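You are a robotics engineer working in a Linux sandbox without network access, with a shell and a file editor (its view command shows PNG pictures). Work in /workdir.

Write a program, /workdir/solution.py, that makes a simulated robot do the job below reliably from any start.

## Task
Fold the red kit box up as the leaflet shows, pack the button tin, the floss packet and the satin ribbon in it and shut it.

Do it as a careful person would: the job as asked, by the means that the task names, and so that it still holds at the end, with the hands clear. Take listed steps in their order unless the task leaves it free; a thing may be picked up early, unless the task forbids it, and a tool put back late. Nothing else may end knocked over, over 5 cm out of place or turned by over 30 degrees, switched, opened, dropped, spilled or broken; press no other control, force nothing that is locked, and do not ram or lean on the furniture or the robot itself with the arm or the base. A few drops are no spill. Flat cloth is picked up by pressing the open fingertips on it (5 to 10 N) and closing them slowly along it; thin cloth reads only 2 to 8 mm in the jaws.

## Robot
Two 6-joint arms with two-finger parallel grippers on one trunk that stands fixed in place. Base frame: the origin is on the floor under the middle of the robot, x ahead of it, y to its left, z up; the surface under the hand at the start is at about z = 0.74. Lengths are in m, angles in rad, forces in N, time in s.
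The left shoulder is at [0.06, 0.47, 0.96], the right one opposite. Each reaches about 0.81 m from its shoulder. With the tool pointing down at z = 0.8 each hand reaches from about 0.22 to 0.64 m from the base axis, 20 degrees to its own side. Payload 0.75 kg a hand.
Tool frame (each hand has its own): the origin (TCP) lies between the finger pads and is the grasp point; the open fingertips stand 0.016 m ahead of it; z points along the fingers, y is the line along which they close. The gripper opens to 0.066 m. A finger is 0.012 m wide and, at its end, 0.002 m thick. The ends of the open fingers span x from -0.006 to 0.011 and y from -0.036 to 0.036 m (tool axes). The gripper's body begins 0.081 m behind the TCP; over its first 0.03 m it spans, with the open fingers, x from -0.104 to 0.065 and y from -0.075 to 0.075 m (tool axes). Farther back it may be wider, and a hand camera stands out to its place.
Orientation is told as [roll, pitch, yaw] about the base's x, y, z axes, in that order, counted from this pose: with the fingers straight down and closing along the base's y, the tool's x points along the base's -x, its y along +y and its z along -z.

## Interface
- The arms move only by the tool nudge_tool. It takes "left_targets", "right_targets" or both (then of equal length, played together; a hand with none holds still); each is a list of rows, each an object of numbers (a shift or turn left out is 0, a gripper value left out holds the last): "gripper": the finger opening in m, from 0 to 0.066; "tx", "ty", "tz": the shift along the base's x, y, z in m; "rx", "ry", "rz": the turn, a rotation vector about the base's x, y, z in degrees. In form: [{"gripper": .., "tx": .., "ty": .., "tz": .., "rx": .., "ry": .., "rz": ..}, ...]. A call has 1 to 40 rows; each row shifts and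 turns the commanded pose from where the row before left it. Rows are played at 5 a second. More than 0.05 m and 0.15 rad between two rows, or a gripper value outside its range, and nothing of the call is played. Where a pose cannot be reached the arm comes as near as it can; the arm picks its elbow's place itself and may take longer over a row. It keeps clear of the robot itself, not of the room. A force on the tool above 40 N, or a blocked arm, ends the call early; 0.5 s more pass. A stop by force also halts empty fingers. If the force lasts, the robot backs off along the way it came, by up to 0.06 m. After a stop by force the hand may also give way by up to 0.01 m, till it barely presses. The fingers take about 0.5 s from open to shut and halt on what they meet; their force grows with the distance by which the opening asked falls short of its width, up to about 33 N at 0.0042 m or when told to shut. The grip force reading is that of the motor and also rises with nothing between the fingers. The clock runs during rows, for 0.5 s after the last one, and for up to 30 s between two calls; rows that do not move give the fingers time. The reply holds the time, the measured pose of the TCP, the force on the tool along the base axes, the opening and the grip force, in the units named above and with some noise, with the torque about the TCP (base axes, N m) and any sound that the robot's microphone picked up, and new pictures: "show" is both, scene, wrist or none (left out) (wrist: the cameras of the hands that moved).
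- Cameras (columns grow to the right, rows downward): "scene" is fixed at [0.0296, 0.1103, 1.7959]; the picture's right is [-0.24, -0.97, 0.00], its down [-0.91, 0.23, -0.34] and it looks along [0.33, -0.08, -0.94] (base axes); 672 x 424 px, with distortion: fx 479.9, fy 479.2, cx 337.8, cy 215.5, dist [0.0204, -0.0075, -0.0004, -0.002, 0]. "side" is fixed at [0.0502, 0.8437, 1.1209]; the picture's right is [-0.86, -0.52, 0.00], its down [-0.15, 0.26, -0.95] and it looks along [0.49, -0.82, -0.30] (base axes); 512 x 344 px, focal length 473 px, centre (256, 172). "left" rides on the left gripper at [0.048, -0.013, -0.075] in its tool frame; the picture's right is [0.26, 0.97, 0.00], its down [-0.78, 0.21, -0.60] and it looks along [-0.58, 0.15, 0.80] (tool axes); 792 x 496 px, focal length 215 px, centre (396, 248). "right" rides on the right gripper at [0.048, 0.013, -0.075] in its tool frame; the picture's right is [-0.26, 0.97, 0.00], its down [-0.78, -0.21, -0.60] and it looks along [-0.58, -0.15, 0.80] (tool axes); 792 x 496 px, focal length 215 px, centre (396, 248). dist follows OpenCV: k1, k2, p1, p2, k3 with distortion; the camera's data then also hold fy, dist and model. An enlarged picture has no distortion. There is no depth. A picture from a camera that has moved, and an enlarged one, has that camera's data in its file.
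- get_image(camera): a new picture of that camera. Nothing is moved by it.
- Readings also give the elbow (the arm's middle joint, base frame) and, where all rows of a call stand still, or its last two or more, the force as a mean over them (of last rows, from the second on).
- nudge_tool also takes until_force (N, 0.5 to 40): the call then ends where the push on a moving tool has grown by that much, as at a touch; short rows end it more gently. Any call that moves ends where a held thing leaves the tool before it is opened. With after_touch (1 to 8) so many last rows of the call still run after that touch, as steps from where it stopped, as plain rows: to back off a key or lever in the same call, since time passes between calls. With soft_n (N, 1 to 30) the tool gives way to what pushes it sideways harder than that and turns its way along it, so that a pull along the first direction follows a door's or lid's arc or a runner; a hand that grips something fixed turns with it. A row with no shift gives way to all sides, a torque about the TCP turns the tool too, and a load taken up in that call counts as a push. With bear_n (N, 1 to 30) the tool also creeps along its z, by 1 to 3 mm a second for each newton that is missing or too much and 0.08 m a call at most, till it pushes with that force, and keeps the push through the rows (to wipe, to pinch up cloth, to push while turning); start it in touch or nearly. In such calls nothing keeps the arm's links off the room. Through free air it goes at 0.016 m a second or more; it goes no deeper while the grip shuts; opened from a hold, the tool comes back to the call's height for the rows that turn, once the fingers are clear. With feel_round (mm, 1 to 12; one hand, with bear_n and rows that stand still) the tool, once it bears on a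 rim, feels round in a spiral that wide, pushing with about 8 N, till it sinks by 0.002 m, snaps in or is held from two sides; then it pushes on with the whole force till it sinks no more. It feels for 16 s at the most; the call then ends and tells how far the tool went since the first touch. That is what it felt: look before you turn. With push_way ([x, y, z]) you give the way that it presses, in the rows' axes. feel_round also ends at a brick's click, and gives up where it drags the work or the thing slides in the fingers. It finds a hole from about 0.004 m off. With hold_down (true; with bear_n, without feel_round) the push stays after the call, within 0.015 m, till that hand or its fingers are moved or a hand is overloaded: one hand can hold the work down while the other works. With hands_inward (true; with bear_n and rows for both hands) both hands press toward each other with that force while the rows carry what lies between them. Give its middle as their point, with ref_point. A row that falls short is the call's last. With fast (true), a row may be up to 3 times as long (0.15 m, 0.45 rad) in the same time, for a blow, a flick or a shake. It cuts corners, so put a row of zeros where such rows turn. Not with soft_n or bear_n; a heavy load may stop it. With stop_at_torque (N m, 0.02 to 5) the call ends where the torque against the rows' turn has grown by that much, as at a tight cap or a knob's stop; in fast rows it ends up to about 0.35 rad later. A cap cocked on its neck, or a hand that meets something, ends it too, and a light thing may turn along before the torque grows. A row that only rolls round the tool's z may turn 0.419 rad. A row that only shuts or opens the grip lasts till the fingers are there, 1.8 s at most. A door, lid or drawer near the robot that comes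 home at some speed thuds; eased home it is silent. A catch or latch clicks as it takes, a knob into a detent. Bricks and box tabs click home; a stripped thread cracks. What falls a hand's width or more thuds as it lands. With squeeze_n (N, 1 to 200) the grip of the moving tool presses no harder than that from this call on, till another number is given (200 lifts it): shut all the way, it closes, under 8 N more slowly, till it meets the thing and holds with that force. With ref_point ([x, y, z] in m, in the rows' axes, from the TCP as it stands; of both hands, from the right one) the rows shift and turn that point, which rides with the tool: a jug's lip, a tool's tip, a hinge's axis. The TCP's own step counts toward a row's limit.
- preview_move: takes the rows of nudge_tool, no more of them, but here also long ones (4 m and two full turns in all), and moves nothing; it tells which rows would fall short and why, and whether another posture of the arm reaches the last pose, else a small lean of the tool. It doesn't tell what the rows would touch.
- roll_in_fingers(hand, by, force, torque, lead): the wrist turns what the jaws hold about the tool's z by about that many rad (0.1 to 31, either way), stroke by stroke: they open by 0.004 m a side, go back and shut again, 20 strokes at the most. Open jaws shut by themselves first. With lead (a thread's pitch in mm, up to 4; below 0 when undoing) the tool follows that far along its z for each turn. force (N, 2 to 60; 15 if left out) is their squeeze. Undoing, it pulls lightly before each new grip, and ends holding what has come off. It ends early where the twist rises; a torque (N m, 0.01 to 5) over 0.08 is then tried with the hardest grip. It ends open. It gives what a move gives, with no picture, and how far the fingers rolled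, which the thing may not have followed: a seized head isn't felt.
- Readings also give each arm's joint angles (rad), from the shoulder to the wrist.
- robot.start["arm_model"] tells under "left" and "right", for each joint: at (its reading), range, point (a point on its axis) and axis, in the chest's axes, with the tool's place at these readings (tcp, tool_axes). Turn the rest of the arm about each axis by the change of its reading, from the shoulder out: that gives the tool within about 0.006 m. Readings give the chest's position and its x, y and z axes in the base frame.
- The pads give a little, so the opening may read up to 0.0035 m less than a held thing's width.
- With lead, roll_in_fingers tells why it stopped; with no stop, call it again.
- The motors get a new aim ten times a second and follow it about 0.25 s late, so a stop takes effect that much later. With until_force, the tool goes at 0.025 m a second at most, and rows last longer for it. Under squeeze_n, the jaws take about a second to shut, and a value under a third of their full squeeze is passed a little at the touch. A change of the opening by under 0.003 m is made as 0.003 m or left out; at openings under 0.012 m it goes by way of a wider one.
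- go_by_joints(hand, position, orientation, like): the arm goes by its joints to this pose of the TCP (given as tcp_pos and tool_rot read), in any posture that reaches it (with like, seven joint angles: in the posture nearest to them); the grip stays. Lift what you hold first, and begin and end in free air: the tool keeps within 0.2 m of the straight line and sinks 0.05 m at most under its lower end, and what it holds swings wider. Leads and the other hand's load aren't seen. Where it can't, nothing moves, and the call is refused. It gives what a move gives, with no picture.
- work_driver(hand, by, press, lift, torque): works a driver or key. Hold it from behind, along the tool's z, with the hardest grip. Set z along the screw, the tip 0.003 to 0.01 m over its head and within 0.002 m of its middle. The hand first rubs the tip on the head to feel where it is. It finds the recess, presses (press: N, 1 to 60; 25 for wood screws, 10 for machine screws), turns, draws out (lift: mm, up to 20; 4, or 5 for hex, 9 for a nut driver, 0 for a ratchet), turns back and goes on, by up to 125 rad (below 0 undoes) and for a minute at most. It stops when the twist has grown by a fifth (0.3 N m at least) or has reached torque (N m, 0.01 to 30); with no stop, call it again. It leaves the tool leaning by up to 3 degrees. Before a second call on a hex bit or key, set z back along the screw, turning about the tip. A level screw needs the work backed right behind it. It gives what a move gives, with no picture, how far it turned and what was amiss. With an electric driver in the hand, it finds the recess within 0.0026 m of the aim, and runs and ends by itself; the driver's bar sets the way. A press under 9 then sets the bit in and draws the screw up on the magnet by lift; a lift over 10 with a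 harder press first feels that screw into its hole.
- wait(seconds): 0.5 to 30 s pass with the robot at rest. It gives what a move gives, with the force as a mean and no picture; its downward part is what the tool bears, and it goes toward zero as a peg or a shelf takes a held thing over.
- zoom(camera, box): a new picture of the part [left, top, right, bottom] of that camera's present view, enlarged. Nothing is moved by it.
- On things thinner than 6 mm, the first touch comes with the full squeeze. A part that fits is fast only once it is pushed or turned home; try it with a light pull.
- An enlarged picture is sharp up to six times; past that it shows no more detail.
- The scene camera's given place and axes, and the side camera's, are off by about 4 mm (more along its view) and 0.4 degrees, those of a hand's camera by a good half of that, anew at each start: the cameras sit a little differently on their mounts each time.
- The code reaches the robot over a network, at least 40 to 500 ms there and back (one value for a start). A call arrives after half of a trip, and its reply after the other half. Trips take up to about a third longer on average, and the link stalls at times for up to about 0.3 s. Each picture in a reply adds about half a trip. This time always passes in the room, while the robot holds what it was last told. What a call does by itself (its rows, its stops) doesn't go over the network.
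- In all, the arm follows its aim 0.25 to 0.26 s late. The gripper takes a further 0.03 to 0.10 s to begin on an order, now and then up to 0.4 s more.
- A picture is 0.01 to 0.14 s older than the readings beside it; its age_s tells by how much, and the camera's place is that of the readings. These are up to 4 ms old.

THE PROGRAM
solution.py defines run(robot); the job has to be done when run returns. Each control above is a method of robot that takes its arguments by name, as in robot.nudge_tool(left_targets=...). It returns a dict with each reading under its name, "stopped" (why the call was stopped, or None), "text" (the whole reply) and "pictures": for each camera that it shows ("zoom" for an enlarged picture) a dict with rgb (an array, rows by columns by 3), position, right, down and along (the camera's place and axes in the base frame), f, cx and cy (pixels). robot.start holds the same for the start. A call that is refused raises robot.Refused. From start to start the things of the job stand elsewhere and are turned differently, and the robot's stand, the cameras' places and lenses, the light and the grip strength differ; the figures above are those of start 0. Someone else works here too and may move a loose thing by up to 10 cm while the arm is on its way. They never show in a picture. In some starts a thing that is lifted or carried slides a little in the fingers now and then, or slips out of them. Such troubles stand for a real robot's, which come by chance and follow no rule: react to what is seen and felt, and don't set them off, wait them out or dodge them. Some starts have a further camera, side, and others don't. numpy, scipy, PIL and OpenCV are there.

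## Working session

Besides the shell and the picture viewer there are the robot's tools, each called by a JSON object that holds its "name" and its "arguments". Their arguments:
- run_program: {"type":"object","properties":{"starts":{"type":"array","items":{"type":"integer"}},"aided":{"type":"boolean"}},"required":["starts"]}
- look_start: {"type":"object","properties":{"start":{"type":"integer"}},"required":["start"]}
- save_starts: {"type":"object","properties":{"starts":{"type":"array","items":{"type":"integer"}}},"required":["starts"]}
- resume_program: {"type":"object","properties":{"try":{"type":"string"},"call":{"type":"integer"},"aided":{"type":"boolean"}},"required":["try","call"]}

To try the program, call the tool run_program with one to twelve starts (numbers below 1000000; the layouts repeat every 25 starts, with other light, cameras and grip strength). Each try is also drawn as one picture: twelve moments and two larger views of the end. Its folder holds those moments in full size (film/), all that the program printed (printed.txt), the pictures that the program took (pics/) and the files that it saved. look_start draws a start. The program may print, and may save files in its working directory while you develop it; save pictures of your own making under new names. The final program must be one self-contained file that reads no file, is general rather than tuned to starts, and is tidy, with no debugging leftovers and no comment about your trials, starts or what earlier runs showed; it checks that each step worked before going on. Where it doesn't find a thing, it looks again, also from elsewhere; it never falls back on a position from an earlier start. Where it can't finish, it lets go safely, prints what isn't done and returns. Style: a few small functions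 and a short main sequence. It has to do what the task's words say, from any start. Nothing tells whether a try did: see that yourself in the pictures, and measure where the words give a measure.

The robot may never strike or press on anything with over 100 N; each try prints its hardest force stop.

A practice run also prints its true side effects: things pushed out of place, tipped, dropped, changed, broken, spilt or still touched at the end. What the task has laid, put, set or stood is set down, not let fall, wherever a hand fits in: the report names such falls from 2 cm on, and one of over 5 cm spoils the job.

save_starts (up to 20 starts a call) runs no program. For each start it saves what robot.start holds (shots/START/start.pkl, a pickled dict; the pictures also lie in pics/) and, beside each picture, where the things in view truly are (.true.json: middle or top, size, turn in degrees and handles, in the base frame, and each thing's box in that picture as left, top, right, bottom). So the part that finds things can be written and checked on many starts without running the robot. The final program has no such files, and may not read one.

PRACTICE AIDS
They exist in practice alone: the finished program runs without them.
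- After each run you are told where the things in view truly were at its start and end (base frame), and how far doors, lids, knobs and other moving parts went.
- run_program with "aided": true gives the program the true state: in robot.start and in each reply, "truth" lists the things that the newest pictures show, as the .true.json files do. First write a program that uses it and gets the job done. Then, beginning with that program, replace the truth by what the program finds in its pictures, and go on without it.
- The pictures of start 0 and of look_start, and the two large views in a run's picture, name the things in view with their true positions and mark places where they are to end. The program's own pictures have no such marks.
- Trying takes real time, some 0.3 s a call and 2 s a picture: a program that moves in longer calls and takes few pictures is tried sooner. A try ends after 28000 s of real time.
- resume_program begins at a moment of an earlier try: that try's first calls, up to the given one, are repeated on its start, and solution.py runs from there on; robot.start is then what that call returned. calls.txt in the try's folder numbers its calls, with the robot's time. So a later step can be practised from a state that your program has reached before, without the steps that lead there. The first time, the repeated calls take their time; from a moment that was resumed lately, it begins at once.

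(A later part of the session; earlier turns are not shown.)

{"name": "run_program", "arguments": {"starts": [0,6], "aided": true}}

```text
start 0: the program ran to its end; ended at 187 s after 104 calls; force stops 0; side effects: kit box is still touched; picture: runs/014_start0/film.png
truly, at the start (base frame, m): red kit box middle [0.405, 0.036, 0.741], turned 175.0 degrees; button tin middle [0.358, 0.318, 0.749], turned 24.0 degrees; red kit box inside top [0.405, 0.035, 0.742], turned 175.0 degrees; floss packet middle [0.544, 0.387, 0.749], turned -134.0 degrees; satin ribbon middle [0.414, -0.467, 0.749], turned -1.0 degrees; red kit box inner wall middle [0.42, 0.202, 0.741], turned to -0.0 degrees (shut 90.0, open 0.0); red kit box wall top middle [0.417, 0.174, 0.741], turned to -0.0 degrees (shut 90.0, open 0.0); red kit box front wall middle [0.415, 0.146, 0.741], turned to -0.0 degrees (shut 90.0, open 0.0); red kit box left front ear middle [0.521, 0.138, 0.741], turned to -0.0 degrees (shut 90.0, open 0.0); red kit box right back ear middle [0.289, -0.064, 0.741], turned to 0.0 degrees (shut 90.0, open 0.0); red kit box back wall middle [0.396, -0.074, 0.741], turned to -0.0 degrees (shut 90.0, open 0.0); red kit box right lid wing middle [0.288, -0.176, 0.741], turned to 0.0 degrees (shut 90.0, open 0.0); red kit box lid middle [0.386, -0.181, 0.741], turned to 0.0 degrees (shut 90.0, open 0.0); red kit box right front ear middle [0.309, 0.156, 0.741], turned to -0.0 degrees (shut 90.0, open 0.0); red kit box right side middle [0.299, 0.045, 0.741], turned to -0.0 degrees (shut 90.0, open 0.0); red kit box left lid wing middle [0.484, -0.193, 0.741], turned to 0.0 degrees (shut 90.0, open 0.0)
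truly, at the end (base frame, m): red kit box middle [0.458, 0.007, 0.741], turned -176.0 degrees; button tin middle [0.358, 0.318, 0.749], turned 24.0 degrees; red kit box inside top [0.458, 0.006, 0.742], turned -176.0 degrees; floss packet middle [0.544, 0.387, 0.749], turned -134.0 degrees; satin ribbon middle [0.414, -0.467, 0.749], turned -1.0 degrees; red kit box right side middle [0.351, 0.0, 0.741], turned to 0.0 degrees (shut 90.0, open 0.0); red kit box back wall middle [0.465, -0.104, 0.741], turned to 0.0 degrees (shut 90.0, open 0.0); red kit box right front ear middle [0.344, 0.111, 0.741], turned to 0.0 degrees (shut 90.0, open 0.0); red kit box left side middle [0.565, 0.013, 0.741], turned to 0.0 degrees (shut 90.0, open 0.0); red kit box left back ear middle [0.571, -0.096, 0.741], turned to 0.0 degrees (shut 90.0, open 0.0); red kit box right back ear middle [0.358, -0.11, 0.741], turned to 0.1 degrees (shut 90.0, open 0.0); red kit box front wall middle [0.451, 0.117, 0.741], turned to 0.0 degrees (shut 90.0, open 0.0); red kit box lid middle [0.471, -0.211, 0.741], turned to -0.0 degrees (shut 90.0, open 0.0); red kit box wall top middle [0.449, 0.146, 0.741], turned to 0.0 degrees (shut 90.0, open 0.0); red kit box inner wall middle [0.448, 0.174, 0.741], turned to 0.0 degrees (shut 90.0, open 0.0); red kit box left front ear middle [0.558, 0.125, 0.741], turned to 0.0 degrees (shut 90.0, open 0.0)
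truly, parts that move: red kit box inner wall turns from 90 (shut) to 0 (open) degrees: -0 at the start, -0 to -0 on the way, 0 at the end; red kit box wall top turns from 90 (shut) to 0 (open) degrees: -0 at the start, -0 to -0 on the way, 0 at the end; red kit box front wall turns from 90 (shut) to 0 (open) degrees: -0 at the start, -0 to -0 on the way, 0 at the end; red kit box left front ear turns from 90 (shut) to 0 (open) degrees: -0 at the start, -0 to -0 on the way, 0 at the end; red kit box right back ear turns from 90 (shut) to 0 (open) degrees: 0 at the start, 0 to 0.1 on the way, 0.1 at the end; red kit box back wall turns from 90 (shut) to 0 (open) degrees: -0 at the start, -0 to -0 on the way, 0 at the end; red kit box right lid wing turns from 90 (shut) to 0 (open) degrees: 0 at the start, 0 to 0 on the way, 0 at the end; red kit box lid turns from 90 (shut) to 0 (open) degrees: 0 at the start, 0 to 0 on the way, -0 at the end
ide (12, 20) 12 14 25 [132.3  -0.6]F[13.2  1.4] [127.6  10.4]F[13.9 -5.9] => 11.8
far side (22, 20) 12 8 25 [136.5  -0. ]F[13.3  1.4] [120.    9.3]F[11.7 -4.7] => -0.0
far side (22, 20) 12 14 25 [131.8   0.2]F[14.7  1.8] [114.8   9.4]F[12.5 -6. ] => -0.0
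far side (15, 8) 12 8 25 [134.8  -0.3]F[13.7  0.7] [121.1  10.7]F[11.  -4.3] => -0.0
far side (15, 8) 12 14 25 [132.3  -0. ]F[12.8  1. ] [114.5   9.8]F[10.6 -4.3] => -0.0
far side (22, 20) 18 11 25 [138.4   0.8]F[13.3  3.3] [117.6  11.2]F[10.1 -4.9] => -0.0
  #86 TRUE (435.8,22.2,5.6)  
  #92 TRUE (450.6,8.6,4.9)  
== snap held2 at call 92
near side (-15, 15) 12 8 25 [-135.5   -0.7]F[-12.9  18.8] [-122.2   12.3]F[-0.3 -4.5] => 0.0
near side (-15, 15) 12 14 25 [-132.3   -0.9]F[-14.6  23.2] [-114.7   12. ]F[ 2.5 -5.9] => 0.0
the left hand can't reach [338.  34. 780.]
the left hand can't reach [338.  34. 780.]
the left hand can't reach [332.  34. 785.]
the left hand can't reach [332.  34. 785.]
the left hand can't reach [338.  34. 780.]

start 6: the program ran to its end; ended at 186 s after 104 calls; force stops 0; side effects: kit box is still touched; picture: runs/014_start6/film.png
truly, at the start (base frame, m): red kit box middle [0.443, -0.066, 0.741], turned 5.0 degrees; button tin middle [0.654, 0.322, 0.749], turned 73.0 degrees; red kit box inside top [0.443, -0.065, 0.742], turned 5.0 degrees; floss packet middle [0.349, 0.343, 0.749], turned 29.0 degrees; satin ribbon middle [0.47, -0.402, 0.749], turned 156.0 degrees; red kit box lid middle [0.424, 0.151, 0.741], turned to 0.0 degrees (shut 90.0, open 0.0); red kit box left front ear middle [0.346, -0.186, 0.741], turned to -0.0 degrees (shut 90.0, open 0.0); red kit box left lid wing middle [0.326, 0.146, 0.741], turned to 0.0 degrees (shut 90.0, open 0.0); red kit box front wall middle [0.452, -0.177, 0.741], turned to -0.0 degrees (shut 90.0, open 0.0); red kit box lid flap middle [0.415, 0.253, 0.741], turned to 0.0 degrees (shut 90.0, open 0.0); red kit box wall top middle [0.454, -0.205, 0.741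], turned to -0.0 degrees (shut 90.0, open 0.0); red kit box inner wall middle [0.457, -0.233, 0.741], turned to -0.0 degrees (shut 90.0, open 0.0); red kit box left side middle [0.336, -0.075, 0.741], turned to -0.0 degrees (shut 90.0, open 0.0); red kit box back wall middle [0.433, 0.044, 0.741], turned to -0.0 degrees (shut 90.0, open 0.0); red kit box right lid wing middle [0.522, 0.163, 0.741], turned to 0.0 degrees (shut 90.0, open 0.0); red kit box left back ear middle [0.327, 0.034, 0.741], turned to 0.0 degrees (shut 90.0, open 0.0)
truly, at the end (base frame, m): red kit box middle [0.449, -0.009, 0.741], turned -8.0 degrees; button tin middle [0.654, 0.322, 0.749], turned 73.0 degrees; red kit box inside top [0.449, -0.008, 0.742], turned -8.0 degrees; floss packet middle [0.349, 0.343, 0.749], turned 29.0 degrees; satin ribbon middle [0.47, -0.402, 0.749], turned 156.0 degrees; red kit box back wall middle [0.464, 0.101, 0.741], turned to 0.0 degrees (shut 90.0, open 0.0); red kit box front wall middle [0.433, -0.118, 0.741], turned to 0.0 degrees (shut 90.0, open 0.0); red kit box right back ear middle [0.57, 0.085, 0.741], turned to 0.0 degrees (shut 90.0, open 0.0); red kit box wall top middle [0.429, -0.146, 0.741], turned to 0.0 degrees (shut 90.0, open 0.0); red kit box right side middle [0.555, -0.024, 0.741], turned to 0.3 degrees (shut 90.0, open 0.0); red kit box inner wall middle [0.425, -0.174, 0.741], turned to 0.0 degrees (shut 90.0, open 0.0); red kit box left back ear middle [0.359, 0.115, 0.741], turned to 0.1 degrees (shut 90.0, open 0.0); red kit box left side middle [0.343, 0.006, 0.741], turned to 0.0 degrees (shut 90.0, open 0.0); red kit box right front ear middle [0.539, -0.134, 0.741], turned to 0.0 degrees (shut 90.0, open 0.0); red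 kit box lid middle [0.48, 0.207, 0.741], turned to -0.0 degrees (shut 90.0, open 0.0); red kit box left front ear middle [0.327, -0.104, 0.741], turned to 0.0 degrees (shut 90.0, open 0.0)
truly, parts that move: red kit box lid turns from 90 (shut) to 0 (open) degrees: 0 at the start, 0 to 0 on the way, -0 at the end; red kit box left front ear turns from 90 (shut) to 0 (open) degrees: -0 at the start, -0 to -0 on the way, 0 at the end; red kit box left lid wing turns from 90 (shut) to 0 (open) degrees: 0 at the start, 0 to 0 on the way, 0 at the end; red kit box front wall turns from 90 (shut) to 0 (open) degrees: -0 at the start, -0 to 0.1 on the way, 0 at the end; red kit box lid flap turns from 90 (shut) to 0 (open) degrees: 0 at the start, 0 to 0 on the way, 0 at the end; red kit box wall top turns from 90 (shut) to 0 (open) degrees: -0 at the start, -0 to -0 on the way, 0 at the end; red kit box inner wall turns from 90 (shut) to 0 (open) degrees: -0 at the start, -0 to -0 on the way, 0 at the end; red kit box left side turns from 90 (shut) to 0 (open) degrees: -0 at the start, -0 to -0 on the way, 0 at the end
0) 12 14 25 [133.7   0.1]F[12.8  2.2] [127.1  10.2]F[14.5 -5.7] => 11.5
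far side (22, 20) 12 8 25 [137.4   0.6]F[14.5  2.3] [120.3   9.2]F[12.5 -4.7] => -0.0
far side (22, 20) 12 14 25 [132.7   0.7]F[13.6  2.3] [114.2   9.2]F[ 9.9 -4.5] => -0.0
far side (15, 8) 12 8 25 [135.6   0.6]F[12.6  2. ] [121.9  11.7]F[10.1 -4.1] => -0.0
far side (15, 8) 12 14 25 [133.9   1.6]F[12.7  2.6] [113.9   9.8]F[ 8.  -4.5] => 0.5
far side (22, 20) 18 11 25 [136.4   0.7]F[6.9 9.2] [118.2  11.1]F[ 8.6 -4.4] => 0.3
  #86 TRUE (438.2,-20.0,-8.9)  
  #92 TRUE (447.6,-8.0,-8.6)  
  #98 TRUE (451.0,-8.1,-8.6)  
  #104 TRUE (451.2,-11.0,-8.5)  
Traceback (most recent call last):
  File "solution.py", line 726, in run
    script(job)
    ~~~~~~^^^^^
  File "solution.py", line 753, in script
    slide_and_hold(job,450,0,10); snap(job,'held2')
    ~~~~~~~~~~~~~~^^^^^^^^^^^^^^
  File "solution.py", line 607, in slide_and_hold
    raise Trouble("the blank doesn't slide")
<run_path>.Trouble: the blank doesn't slide
```

```bash
cd /workdir; for d in $(ls -d runs/* | tail -2); do grep -v '^ *$' $d/printed.txt | cut -c1-150; done
```

```text
cal (401.2,38.2,-4.6) 
  #26 TRUE (405.0,35.9,-4.9)  
== snap cal at call 26
  #32 TRUE (394.3,70.6,-5.1)  
  #38 TRUE (383.0,75.2,-4.0)  
== snap held at call 38
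far side (12, 20) 12 8 25 [135.7  -0.7]F[12.8  2. ] [121.9   8.3]F[11.3 -4.8] => 0.7
far side (12, 20) 12 14 25 [132.3  -0.6]F[13.2  1.4] [127.6  10.4]F[13.9 -5.9] => 11.8
far side (22, 20) 12 8 25 [136.5  -0. ]F[13.3  1.4] [120.    9.3]F[11.7 -4.7] => -0.0
far side (22, 20) 12 14 25 [131.8   0.2]F[14.7  1.8] [114.8   9.4]F[12.5 -6. ] => -0.0
far side (15, 8) 12 8 25 [134.8  -0.3]F[13.7  0.7] [121.1  10.7]F[11.  -4.3] => -0.0
far side (15, 8) 12 14 25 [132.3  -0. ]F[12.8  1. ] [114.5   9.8]F[10.6 -4.3] => -0.0
far side (22, 20) 18 11 25 [138.4   0.8]F[13.3  3.3] [117.6  11.2]F[10.1 -4.9] => -0.0
  #86 TRUE (435.8,22.2,5.6)  
  #92 TRUE (450.6,8.6,4.9)  
== snap held2 at call 92
near side (-15, 15) 12 8 25 [-135.5   -0.7]F[-12.9  18.8] [-122.2   12.3]F[-0.3 -4.5] => 0.0
near side (-15, 15) 12 14 25 [-132.3   -0.9]F[-14.6  23.2] [-114.7   12. ]F[ 2.5 -5.9] => 0.0
the left hand can't reach [338.  34. 780.]
the left hand can't reach [338.  34. 780.]
the left hand can't reach [332.  34. 785.]
the left hand can't reach [332.  34. 785.]
the left hand can't reach [338.  34. 780.]
cal (444.8,-68.2,4.5) 
  #26 TRUE (442.9,-66.1,4.9)  
== snap cal at call 26
  #32 TRUE (397.9,-79.2,3.1)  
  #38 TRUE (379.8,-79.4,1.8)  
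== snap held at call 38
far side (12, 20) 12 8 25 [137.8   1.2]F[12.7  2.6] [122.3  10.2]F[ 8.2 -4.1] => 0.0
far side (12, 20) 12 14 25 [133.7   0.1]F[12.8  2.2] [127.1  10.2]F[14.5 -5.7] => 11.5
far side (22, 20) 12 8 25 [137.4   0.6]F[14.5  2.3] [120.3   9.2]F[12.5 -4.7] => -0.0
far side (22, 20) 12 14 25 [132.7   0.7]F[13.6  2.3] [114.2   9.2]F[ 9.9 -4.5] => -0.0
far side (15, 8) 12 8 25 [135.6   0.6]F[12.6  2. ] [121.9  11.7]F[10.1 -4.1] => -0.0
far side (15, 8) 12 14 25 [133.9   1.6]F[12.7  2.6] [113.9   9.8]F[ 8.  -4.5] => 0.5
far side (22, 20) 18 11 25 [136.4   0.7]F[6.9 9.2] [118.2  11.1]F[ 8.6 -4.4] => 0.3
  #86 TRUE (438.2,-20.0,-8.9)  
  #92 TRUE (447.6,-8.0,-8.6)  
  #98 TRUE (451.0,-8.1,-8.6)  
  #104 TRUE (451.2,-11.0,-8.5)  
Traceback (most recent call last):
  File "solution.py", line 726, in run
    script(job)
    ~~~~~~^^^^^
  File "solution.py", line 753, in script
    slide_and_hold(job,450,0,10); snap(job,'held2')
    ~~~~~~~~~~~~~~^^^^^^^^^^^^^^
  File "solution.py", line 607, in slide_and_hold
    raise Trouble("the blank doesn't slide")
<run_path>.Trouble: the blank doesn't slide
```

```bash
cd /workdir && ls -la . src dev runs | head -120
```

```text
.:
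total 72
drwxr-xr-x  8 agent agent  4096 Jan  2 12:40 .
drwxr-xr-x 22 root  root   4096 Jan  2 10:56 ..
drwxr-xr-x  2 agent agent  4096 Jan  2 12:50 dev
drwxr-xr-x  2 agent agent  4096 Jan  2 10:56 pics
drwxr-xr-x 19 agent agent  4096 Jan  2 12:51 runs
drwxr-xr-x 14 agent agent  4096 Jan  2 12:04 shots
-rw-r--r--  1 agent agent 34850 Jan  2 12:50 solution.py
drwxr-xr-x  2 agent agent  4096 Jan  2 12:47 src
drwxr-xr-x  3 agent agent  4096 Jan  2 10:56 start0

dev:
total 92
drwxr-xr-x 2 agent agent 4096 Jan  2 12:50 .
drwxr-xr-x 8 agent agent 4096 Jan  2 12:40 ..
-rw-r--r-- 1 agent agent 3776 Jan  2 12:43 check.py
-rw-r--r-- 1 agent agent 1238 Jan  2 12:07 e1.py
-rw-r--r-- 1 agent agent 1027 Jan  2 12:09 e2.py
-rw-r--r-- 1 agent agent  929 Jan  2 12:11 e3.py
-rw-r--r-- 1 agent agent 1838 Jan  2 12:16 e4.py
-rw-r--r-- 1 agent agent 1672 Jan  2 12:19 e5.py
-rw-r--r-- 1 agent agent 1485 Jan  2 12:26 e6.py
-rw-r--r-- 1 agent agent 4887 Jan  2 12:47 harness.py
-rw-r--r-- 1 agent agent 1487 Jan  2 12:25 kin.py
-rw-r--r-- 1 agent agent 2769 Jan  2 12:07 lib0.py
-rw-r--r-- 1 agent agent 2055 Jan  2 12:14 lib1.py
-rw-r--r-- 1 agent agent  570 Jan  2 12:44 mk.py
-rw-r--r-- 1 agent agent  606 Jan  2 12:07 mont.py
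-rw-r--r-- 1 agent agent  897 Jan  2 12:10 off.py
-rw-r--r-- 1 agent agent  772 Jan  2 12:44 s1.py
-rw-r--r-- 1 agent agent 1248 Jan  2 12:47 s2.py
-rw-r--r-- 1 agent agent 1718 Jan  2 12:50 s3.py
-rwxr-xr-x 1 agent agent  295 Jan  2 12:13 show.sh
-rw-r--r-- 1 agent agent 6376 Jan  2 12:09 vis0.py

runs:
total 76
drwxr-xr-x 19 agent agent 4096 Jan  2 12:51 .
drwxr-xr-x  8 agent agent 4096 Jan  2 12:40 ..
drwxr-xr-x  4 agent agent 4096 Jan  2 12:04 002_start0
drwxr-xr-x  4 agent agent 4096 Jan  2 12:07 003_start0
drwxr-xr-x  4 agent agent 4096 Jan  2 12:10 004_start0
drwxr-xr-x  4 agent agent 4096 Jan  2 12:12 005_start0
drwxr-xr-x  4 agent agent 4096 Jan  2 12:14 006_start0
drwxr-xr-x  4 agent agent 4096 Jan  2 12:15 007_start0
drwxr-xr-x  4 agent agent 4096 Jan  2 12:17 008_start0
drwxr-xr-x  4 agent agent 4096 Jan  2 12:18 009_start0
drwxr-xr-x  4 agent agent 4096 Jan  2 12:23 010_start0
drwxr-xr-x  4 agent agent 4096 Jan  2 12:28 011_start0
drwxr-xr-x  4 agent agent 4096 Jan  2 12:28 011_start1
drwxr-xr-x  4 agent agent 4096 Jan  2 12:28 011_start6
drwxr-xr-x  4 agent agent 4096 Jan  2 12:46 012_start0
drwxr-xr-x  4 agent agent 4096 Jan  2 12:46 012_start6
drwxr-xr-x  4 agent agent 4096 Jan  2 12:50 013_start6
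drwxr-xr-x  4 agent agent 4096 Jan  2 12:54 014_start0
drwxr-xr-x  4 agent agent 4096 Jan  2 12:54 014_start6

src:
total 44
drwxr-xr-x 2 agent agent 4096 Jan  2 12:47 .
drwxr-xr-x 8 agent agent 4096 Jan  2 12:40 ..
-rw-r--r-- 1 agent agent 1346 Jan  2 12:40 a_geom.py
-rw-r--r-- 1 agent agent 7314 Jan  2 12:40 b_arm.py
-rw-r--r-- 1 agent agent 3548 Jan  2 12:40 c_box.py
-rw-r--r-- 1 agent agent 9179 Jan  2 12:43 d_vision.py
-rw-r--r-- 1 agent agent 3354 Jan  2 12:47 e_job.py
-rw-r--r-- 1 agent agent 3490 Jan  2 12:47 f_fold.py
```

```bash
cd /workdir && cat src/a_geom.py src/b_arm.py
```

```text
"""Fold the red kit box, pack the tin, the floss and the ribbon, and shut it.

Lengths are in mm and angles in degrees, except joint angles (rad).
"""
import cv2
import numpy as np
from scipy.optimize import least_squares
from scipy.spatial.transform import Rotation

TABLE = 740.0
X, Y, Z = np.eye(3)
inv, norm = np.linalg.inv, np.linalg.norm


class Trouble(Exception):
    """A step did not work."""


# ---------------------------------------------------------------- geometry

def unit(v):
    return np.asarray(v, float) / norm(v)


def pose(p=(0, 0, 0), R=np.eye(3)):
    T = np.eye(4)
    T[:3, :3], T[:3, 3] = R, p
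    return T


def carry(T, points):
    return np.asarray(points) @ T[:3, :3].T + T[:3, 3]


def twist(x):
    """Pose from a shift and a rotation vector in degrees."""
    return pose(x[:3], cv2.Rodrigues(np.radians(np.asarray(x[3:6], float)))[0])


def turn(axis, angle, about=(0, 0, 0)):
    T = twist([0, 0, 0, *(angle * unit(axis))])
    return pose(about - T[:3, :3] @ about, T[:3, :3])


def rotation_between(A, B):
    return np.degrees(Rotation.from_matrix(B[:3, :3] @ A[:3, :3].T).as_rotvec())


def blend(A, B, share):
    R = twist([0, 0, 0, *(share * rotation_between(A, B))])[:3, :3] @ A[:3, :3]
    return pose(A[:3, 3] + share * (B[:3, 3] - A[:3, 3]), R)


def raised(T, by):
    return pose(by * Z) @ T


# -------------------------------------------------------------------- arms

UPPER_ARM, ELBOW_BEND, FOREARM, HAND = np.hypot(300, 60), np.arctan2(60, 300), 300.0, 200.0
JOINT_LOW = np.array([-3.0, -1.7, 0.3, -2.8, 0.25, -2.95])
JOINT_HIGH = np.array([3.0, 1.19, 3.0, 2.8, 2.1, 2.95])
JOINT_LAG = np.array([6, 11, 7.5, 3, 2.5, 5]) * 1e-3
OPEN, SHUT = 66.0, 0.0
ROW_TIME = 0.2


def about_y(a):
    return np.array([[np.cos(a), 0, np.sin(a)], [0, 1, 0], [-np.sin(a), 0, np.cos(a)]])


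def about_z(a):
    return np.array([[np.cos(a), -np.sin(a), 0], [np.sin(a), np.cos(a), 0], [0, 0, 1]])


def tool_axes(back, bulge):
    """Tool axes with the wrist toward `back` and the gripper's bulky side toward `bulge`."""
    z = -unit(back)
    y = unit(np.cross(bulge, z))
    return np.array([np.cross(y, z), y, z]).T


def fingertip(R, opening, finger=None, toward=None):
    """Offset from the TCP to the tips' middle, to one finger's tip, or to its foremost corner."""
    y = 0.0 if finger is None else np.sign(R[:, 1] @ finger) * opening / 2
    x = 2.0 if toward is None else 2.0 + 5.5 * np.clip(5 * R[:, 0] @ unit(toward), -1, 1)
    return R @ [x, y, 16.0]


class Arm:
    """One arm: its kinematics, its calibration and the moves that it makes."""

    def __init__(self, robot, name):
        self.robot, self.name = robot, name
        self.side = 1 if name == "left" else -1
        self.shoulder = np.array([60.0, 470.0 * self.side, 960.0])
        self.zero, self.mount = np.zeros(6), np.eye(4)
        self.drag = np.array([0, 1.0, 0, 0, 0, 0])
        self.take_readings(robot.start)
        self.planned = self.joints
        self.aim = self.forward(self.command(self.planned))

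    def take_readings(self, reply):
        a, s = reply[self.name + "_joint angles"], self.side
        self.joints = np.array([-s * a[0], a[1], a[3], -s * a[4], a[5], -s * a[6]])
        self.opening = 1000 * reply[self.name + "_gripper_width"]

    def forward(self, q):
        forearm = about_z(q[0]) @ about_y(q[1] + q[2])
        R = forearm @ about_z(q[3]) @ about_y(q[4]) @ about_z(q[5])
        elbow = self.shoulder + about_z(q[0]) @ about_y(q[1] + ELBOW_BEND)[:, 2] * UPPER_ARM
        return pose(elbow + forearm[:, 2] * FOREARM + R[:, 2] * HAND, R)

    def inverse(self, T):
        """The joint readings that put the tool at T, or None if it is out of reach."""
        w = T[:3, 3] - T[:3, 2] * HAND - self.shoulder
        d = norm(w)
        if not 100 < d < UPPER_ARM + FOREARM:
            return None
        lift = np.arccos((UPPER_ARM ** 2 + d ** 2 - FOREARM ** 2) / (2 * UPPER_ARM * d))
        elbow = np.arccos((UPPER_ARM ** 2 + FOREARM ** 2 - d ** 2) / (2 * UPPER_ARM * FOREARM))
        q = [np.arctan2(w[1], w[0]), np.arccos(w[2] / d) - lift - ELBOW_BEND, np.pi - elbow + ELBOW_BEND]
        M = (about_z(q[0]) @ about_y(q[1] + q[2])).T @ T[:3, :3]
        q += [np.arctan2(M[1, 2], M[0, 2]), np.arccos(np.clip(M[2, 2], -1, 1)), np.arctan2(M[2, 1], -M[2, 0])]
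        q = np.array(q) - self.zero
        return q if np.all((JOINT_LOW < q) & (q < JOINT_HIGH)) else None

    def reaches(self, *poses):
        return all(self.inverse(T) is not None for T in poses)

    def solve(self, T):
        q = self.inverse(T)
        if q is None:
            raise Trouble(f"the {self.name} hand can't reach {T[:3, 3].round()}")
        return q

    @property
    def goal(self):
        return self.forward(self.planned + self.zero)

    @property
    def tool(self):
        return self.forward(self.joints + self.zero)

    def command(self, q):
        """The joint command that, with sag and friction, brings the joints to q."""
        out = self.forward(q)[:2, 2] @ [np.cos(q[0]), np.sin(q[0])]
        upper, fore = np.sin(q[1] + ELBOW_BEND), np.sin(q[1] + q[2])
        sag = [0, 5.2 * upper + 24.5 * fore + 6.1 * out, 2.9 * fore + 1.3 * out, 0, 4.8 * out, 0]
        return q - 1e-3 * np.array(sag) + JOINT_LAG * self.drag

    def line(self, start, *poses):
        """Joint path along straight lines from `start` through the poses."""
        path = []
        for A, B in zip((start, *poses), poses):
            steps = 1 + int(max(norm(B[:3, 3] - A[:3, 3]) / 6, norm(rotation_between(A, B)) / 3))
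            path += [self.solve(blend(A, B, (k + 1) / steps)) for k in range(steps)]
        return path

    def rows(self, path, speeds):
        """Rows that follow a joint path with a gentle start and end."""
        path = np.array([self.planned, *path])
        tools = [self.forward(q) for q in path]
        shift = norm(np.diff([T[:3, 3] for T in tools], axis=0), axis=1) / speeds
        swing = np.array([norm(rotation_between(A, B)) for A, B in zip(tools, tools[1:])]) / 30
        spin = abs(np.diff(path, axis=0)).max(axis=1) / 0.7
        clock = np.r_[0, np.cumsum(np.max([shift, swing, spin], axis=0) + 1e-9)]
        count = int(np.ceil(clock[-1] / ROW_TIME)) + 2
        k = np.arange(count)
        pace = np.cumsum(np.minimum(1, np.minimum((k + 1) / 2, (count - k) / 4)))
        rows = []
        for t in pace / pace[-1] * clock[-1]:
            q = np.array([np.interp(t, clock, column) for column in path.T])
            self.drag = np.clip(self.drag + (q - self.planned) / 0.005, -1, 1)
            T = self.forward(self.command(q))
            step = np.r_[(T[:3, 3] - self.aim[:3, 3]) / 1000, rotation_between(self.aim, T)]
            parts = 1 + int(max(norm(step[:3]) / 0.049, norm(step[3:]) / 8.5))
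            rows += [dict(zip(("tx", "ty", "tz", "rx", "ry", "rz"), (step / parts).tolist()))] * parts
            self.planned, self.aim = q, T
        return rows

    def send(self, rows, **options):
        for k in range(0, len(rows), 40):
            reply = self.robot.nudge_tool(**{self.name + "_targets": rows[k:k + 40]}, **options)
            self.take_readings(reply)
            if reply["stopped"]:
                self.planned, self.drag = self.joints, np.zeros(6)
                self.aim = self.forward(self.command(self.planned))
                raise Trouble(f"the {self.name} arm was stopped: {reply['stopped']}")

    def go(self, *poses, speed=50):
        """Straight lines through the poses."""
        self.send(self.rows(self.line(self.goal, *poses), speed))

    def fly(self, T, opening=None, height=90, way_in=Z):
        """Up, over through free air, and in to T against the direction `way_in`."""
        here = self.goal
        top = TABLE + height + 16
        above = pose(way_in * max(0, (top - T[2, 3]) / way_in[2])) @ T
        up = self.line(here, raised(here, max(0, top - here[2, 3])))
        over = list(np.linspace(up[-1], self.solve(above), 30)[1:])
        down = self.line(above, T)
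        rows = self.rows(up + over + down, np.repeat([120, 200, 120], [len(up), len(over), len(down)]))
        if opening is not None:
            clear = min(len(rows) - 1, 2 + len(up) // 4)
            rows[clear] = dict(rows[clear], gripper=opening / 1000)
        self.send(rows)
        slack = self.joints - self.planned
        self.aim = self.forward(self.command(self.planned) + 0.3 * slack)

    def grip(self, opening, squeeze=200):
        """Set the fingers, and return the opening that they came to."""
        self.send([{"gripper": opening / 1000}, {"tx": 0.0}], squeeze_n=squeeze)
        return self.opening
```

```bash
cd /workdir && cat src/c_box.py src/d_vision.py
```

```text
# ----------------------------------------------------------------- the box
# Box axes: x toward the far side, y toward the front wall, z up, origin in the
# middle of the base. With the lid on the left, that frame is a mirror image.

CARD = 1.6


def mirrored(outline):
    return [(-x, y) for x, y in reversed(outline)]


def both_halves(outline):
    return outline + mirrored(outline)


def box_panels():
    """name: (parent, direction away from the crease, place of the crease, flat outline)"""
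    panels = {
        "base": (None, Y, 0, both_halves([(81, -84.6), (81, 84.6)])),
        "front": ("base", Y, 84.6, both_halves([(81.7, 84.6), (81.7, 136.6)])),
        "rim": ("front", Y, 136.6, both_halves([(78.5, 136.6), (78.5, 141.5)])),
        "inner": ("rim", Y, 141.5, both_halves([(78.5, 141.5), (75.4, 191.5), (62.4, 191.5),
                                                (59.8, 193.6), (29, 193.6), (26.5, 191.5)])),
        "back": ("base", -Y, 84.6, both_halves([(80.8, -136.4), (80.8, -84.6)])),
        "lid": ("back", -Y, 136.4, both_halves([(77.6, -298.5), (77.6, -136.4)])),
        "flap": ("lid", -Y, 298.5, both_halves([(61.3, -343.3), (73.5, -298.5)])),
    }
    side = [(81, -82.2), (133, -82.2), (133, 82.2), (81, 82.2)]
    front_ear = [(131.3, 82.2), (131.3, 122.5), (121, 141.8), (83.4, 141.8), (83.4, 82.2)]
    back_ear = [(83.5, -82.2), (83.5, -138.9), (121.4, -138.9), (131.3, -119.5), (131.3, -82.2)]
    wing = [(77.6, -294.3), (122.3, -276.3), (122.3, -190.7), (113.3, -173.2), (104, -158.9),
            (95, -149.2), (85.5, -143), (77.6, -141.5)]
    for end, out, shape in (("far", X, list), ("near", -X, mirrored)):
        panels[end + " side"] = ("base", out, 81, shape(side))
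        panels[end + " front ear"] = (end + " side", Y, 82.2, shape(front_ear))
        panels[end + " back ear"] = (end + " side", -Y, 82.2, shape(back_ear))
        panels[end + " wing"] = ("lid", out, 77.6, shape(wing))
    return panels


PANELS = box_panels()
SLOT = [(26.3, 78), (26.3, 82), (63.3, 82), (63.3, 78)]
SLOTS = [SLOT, mirrored(SLOT)]


class Box:
    """Where the box lies, and how far each crease is folded."""

    def __init__(self, frame, angles=None):
        self.frame = frame
        self.angles = dict(angles or dict.fromkeys(PANELS, 0.0))

    def folded(self, angles):
        return Box(self.frame, {**self.angles, **angles})

    def panel(self, name):
        """The transform from the flat blank to where this panel is now."""
        parent, out, crease, _ = PANELS[name]
        if parent is None:
            return self.frame
        return self.panel(parent) @ turn(np.cross(out, Z), self.angles[name], out * crease)

    def spot(self, name, along, out, above=0.0):
        """A place on a panel: along its crease, out from it, and above its inner face's plane."""
        _, direction, crease, _ = PANELS[name]
        sideways = abs(np.cross(direction, Z))
        return carry(self.panel(name), sideways * along + direction * (crease + out) + Z * above)

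    def way(self, direction, name="base"):
        return self.panel(name)[:3, :3] @ direction

    def axes(self, lean, bulge):
        """Tool axes with the wrist leaning by so many degrees toward the box's x and y."""
        return tool_axes(self.way([*np.tan(np.radians(lean)), 1]), self.way(bulge))


def lying_at(x, y, yaw, hand_side):
    """Frame of a box whose front wall faces the left (+1) or the right (-1) arm."""
    return pose((x, y, TABLE + CARD / 2), about_z(np.radians(yaw)) @ np.diag([1, hand_side, 1]))


# ------------------------------------------------------------------ vision

class View:
    """A picture with its camera."""

    def __init__(self, picture):
        self.rgb = picture["rgb"]
        U, _, V = np.linalg.svd(np.array([picture["right"], picture["down"], picture["along"]]).T)
        self.camera = pose(1000 * np.array(picture["position"]), U @ V)
        self.focal = np.array([picture["f"], picture.get("fy", picture["f"])])
        self.centre = np.array([picture["cx"], picture["cy"]]) - 0.5
        self.dist = picture.get("dist", [0] * 5)
        self.log = np.log(cv2.GaussianBlur(self.rgb.astype("f"), (0, 0), 0.7) + 6)
        self.redness = self.log @ np.float32([1, -1.5, 0.5])

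    def project(self, points, camera=None):
        p = carry(inv(self.camera if camera is None else camera), points)
        x, y = np.moveaxis(p[..., :2] / np.maximum(p[..., 2:], 1), -1, 0)
        k1, k2, p1, p2, k3 = self.dist
        r = np.minimum(x * x + y * y, 2)
        s = 1 + r * (k1 + r * (k2 + r * k3))
        bent = [x * s + 2 * p1 * x * y + p2 * (r + 2 * x * x), y * s + p1 * (r + 2 * y * y) + 2 * p2 * x * y]
        return np.stack(bent, -1) * self.focal + self.centre

    def shows(self, pixels):
        return np.all((pixels > 1) & (pixels < np.array(self.rgb.shape[1::-1]) - 2), axis=-1)


def sample(image, pixels):
    return cv2.remap(image, pixels.astype("f"), None, cv2.INTER_LINEAR, borderMode=cv2.BORDER_REPLICATE)


def outline_samples(spacing=3.0):
    """Points along all panels' edges: the panel's number, the point, the outward normal."""
    found = []
    for number, (name, (_, _, _, outline)) in enumerate(PANELS.items()):
        for corners, sign in [(outline, 1)] + [(slot[::-1], -1) for slot in SLOTS if name == "base"]:
            corners = np.c_[corners, np.zeros(len(corners))]
            for a, b in zip(corners, np.roll(corners, -1, 0)):
                count = int(norm(b - a) / spacing)
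                normal = sign * np.cross(unit(b - a), Z)
                found += [(number, a + (b - a) * (k + 0.5) / count, normal) for k in range(count)]
    return [np.array(column) for column in zip(*found)]


def blank_map():
    """The flat blank at two pixels a millimetre: each panel's number, and -1 beside it."""
    chart = np.full((1600, 1600), -1, np.int16)
    shapes = [(panel[3], number) for number, panel in enumerate(PANELS.values())] + [(s, -1) for s in SLOTS]
    for corners, number in shapes:
        cv2.fillPoly(chart, [np.int32(np.round(2 * np.array(corners) + 800))], number)
    return chart


EDGE_PANEL, EDGE_POINT, EDGE_NORMAL = outline_samples()
BLANK = blank_map()


def first_hit(frames, eye, points):
    """The panel that each ray from the eye through a point meets first (-1: none), and how far off."""
    panel, depth = np.full(len(points), -1), np.full(len(points), np.inf)
    for number, frame in enumerate(inv(frames)):
        start, ray = carry(frame, eye), (points - eye) @ frame[:3, :3].T
        t = -start[2] / (ray[:, 2] + 1e-9)
        column, row = np.clip(2 * (start + t[:, None] * ray)[:, :2] + 800.5, 0, 1599).astype(int).T
        hit = (BLANK[row, column] == number) & (t > 0) & (t < depth)
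        panel[hit], depth[hit] = number, t[hit]
    return panel, depth


def panel_frames(box):
    return np.array([box.panel(name) for name in PANELS])


def placed(frames, points, which=slice(None)):
    T = frames[EDGE_PANEL[which]]
    return np.einsum("nij,nj->ni", T[:, :3, :3], points) + T[:, :3, 3]


def visible_edges(view, camera, box):
    """The edge samples that should show: indices, flat points, pixels, normals, card behind them."""
    frames, eye = panel_frames(box), camera[:3, 3]
    middle, faces = placed(frames, EDGE_POINT), frames[EDGE_PANEL, :3, 2]
    facing = np.sum(faces * (eye - middle), axis=1) / norm(eye - middle, axis=1)
    flat = EDGE_POINT + np.sign(facing)[:, None] * Z * CARD / 2
    pixels = view.project(placed(frames, flat), camera)
    along = view.project(placed(frames, flat + np.cross(Z, EDGE_NORMAL)), camera) - pixels
    outward = view.project(placed(frames, flat + EDGE_NORMAL), camera) - pixels
    normals = along[:, ::-1] * [1, -1] / (norm(along, axis=1)[:, None] + 1e-9)
    normals *= np.sign(np.sum(normals * outward, axis=1))[:, None]
    hidden = first_hit(frames, eye, placed(frames, EDGE_POINT - EDGE_NORMAL))[1] < 0.995
    behind = first_hit(frames, eye, placed(frames, EDGE_POINT + 3 * EDGE_NORMAL))[0]
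    alike = (behind >= 0) & (abs(np.sum(faces * frames[behind, :3, 2], axis=1)) > 0.9)
    ahead = carry(inv(camera), middle)[:, 2] > 20
    which = np.flatnonzero(ahead & view.shows(pixels) & ~hidden & ~alike & (abs(facing) > 0.08))
    return which, flat[which], pixels[which], normals[which], behind[which] >= 0


def edge_offsets(view, pixels, normals, on_card, reach):
    """How far along each normal the picture has the card's edge; NaN where it has none."""
    steps = np.arange(-reach - 2, reach + 2.1, 0.5)
    line = pixels[:, None] + steps[None, :, None] * normals[:, None]
    red, light, inside = sample(view.redness, line), sample(view.log[..., 0], line), view.shows(line)
    card = inside & (red > 0.45)
    lit = inside & (light > np.log(70))
    border = card[:, :-8] & lit[:, :-8] & lit[:, 8:] & (red[:, :-8] - red[:, 8:] > 0.3)
    fold = card[:, :-8] & card[:, 8:] & (abs(light[:, :-8] - light[:, 8:]) > 0.08)
    slope = np.where(on_card[:, None], fold * abs(light[:, 3:-5] - light[:, 5:-3]),
                     border * (red[:, 3:-5] - red[:, 5:-3]))
    steps, index = steps[4:-4], np.arange(len(pixels))
    best = np.argmax(slope * np.exp(-0.5 * (steps / reach) ** 2), axis=1)
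    around = np.arange(-2, 3)
    weight = np.maximum(slope[index[:, None], np.clip(best[:, None] + around, 0, len(steps) - 1)], 0) ** 2
    offsets = steps[best] + 0.5 * weight @ around / (weight.sum(axis=1) + 1e-9)
    return np.where(slope[index, best] > 0.03, offsets, np.nan)


def fit_edges(view, model, sigma, reaches=(40, 28, 18, 12, 8, 5, 3, 3)):
    """Fit model(x) -> (camera, box) to the picture. Returns x, its spread, and the samples that match."""
    sigma = np.array(sigma, float)
    x, spread, matched = 0 * sigma, sigma, np.array([], int)
    for reach in reaches:
        which, flat, pixels, normals, on_card = visible_edges(view, *model(x))
        if len(which) < 10:
            break
        offsets = edge_offsets(view, pixels, normals, on_card, reach)
        ok = ~np.isnan(offsets)
        slopes = []
        for nudge in 0.01 * np.eye(len(x)):
            camera, box = model(x + nudge)
            moved = view.project(placed(panel_frames(box), flat[ok], which[ok]), camera) - pixels[ok]
            slopes.append(np.sum(moved * normals[ok], axis=1) / 0.01)
        J, step, scale = np.array(slopes).T, 0 * x, max(0.8, reach / 5)
        for _ in range(8):
            error = offsets[ok] - J @ step
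            weight = np.where(on_card[ok], 0.1, 0.25) / (scale ** 2 + error ** 2)
            covariance = inv(J.T @ (weight[:, None] * J) + np.diag(sigma ** -2))
            step = covariance @ (J.T @ (weight * offsets[ok]) - x / sigma ** 2)
        x, spread, matched = x + step, np.sqrt(np.diag(covariance)), which[ok][abs(error) < 1.5]
    return x, spread, matched


def camera_from_blank(view, box):
    """The camera's pose as the flat blank shows it, or None if too little of it is seen."""
    pivot = view.camera @ pose(90 * Z)

    def model(x):
        return pivot @ twist(x) @ pose(-90 * Z), box

    x, spread, matched = fit_edges(view, model, [15, 15, 15, 4, 4, 4])
    return model(x)[0] if len(matched) > 100 and spread[:3].max() < 1.5 else None


# The table as seen from above: rows run along x and columns along y.
MAP_STEP = 2.5
MAP_X, MAP_Y = np.arange(0, 900, MAP_STEP), np.arange(-750, 750, MAP_STEP)
MAP = np.stack(np.meshgrid(MAP_X, MAP_Y, indexing="ij"), -1)


def from_above(view, height=0.0):
    """The picture's log colours laid on a level plane; zero where it shows nothing."""
    points = np.dstack([MAP, np.full(MAP.shape[:2], TABLE + height)])
    pixels = view.project(points)
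    seen = view.shows(pixels) & (carry(inv(view.camera), points)[..., 2] > 20)
    return sample(view.log, pixels) * seen[..., None]


def find_blank(view):
    """The flat blank in a picture of the whole table, or None."""
    colours = from_above(view, CARD)
    red = colours @ [1, -1.5, 0.5] > 0.55
    votes = np.where(red, 1.0, -1.0 * (colours[..., 0] > np.log(80))).astype("f")
    shape = cv2.resize((BLANK >= 0).astype("f"), (320, 320), interpolation=cv2.INTER_AREA)
    votes = cv2.copyMakeBorder(votes, 160, 160, 160, 160, cv2.BORDER_CONSTANT)
    trials = []
    for side in (1, -1):
        for yaw in np.arange(-90, 90, 2.0):
            template = cv2.warpAffine(shape.T[:, ::side], cv2.getRotationMatrix2D((159.5, 159.5), yaw, 1), (320, 320))
            _, score, _, (column, row) = cv2.minMaxLoc(cv2.matchTemplate(votes, template, cv2.TM_CCORR))
            trials.append((score / shape.sum(), row * MAP_STEP, MAP_Y[0] + column * MAP_STEP, yaw, side))
    score, *place = max(trials)
    return Box(lying_at(*place)) if score > 0.4 else None
```

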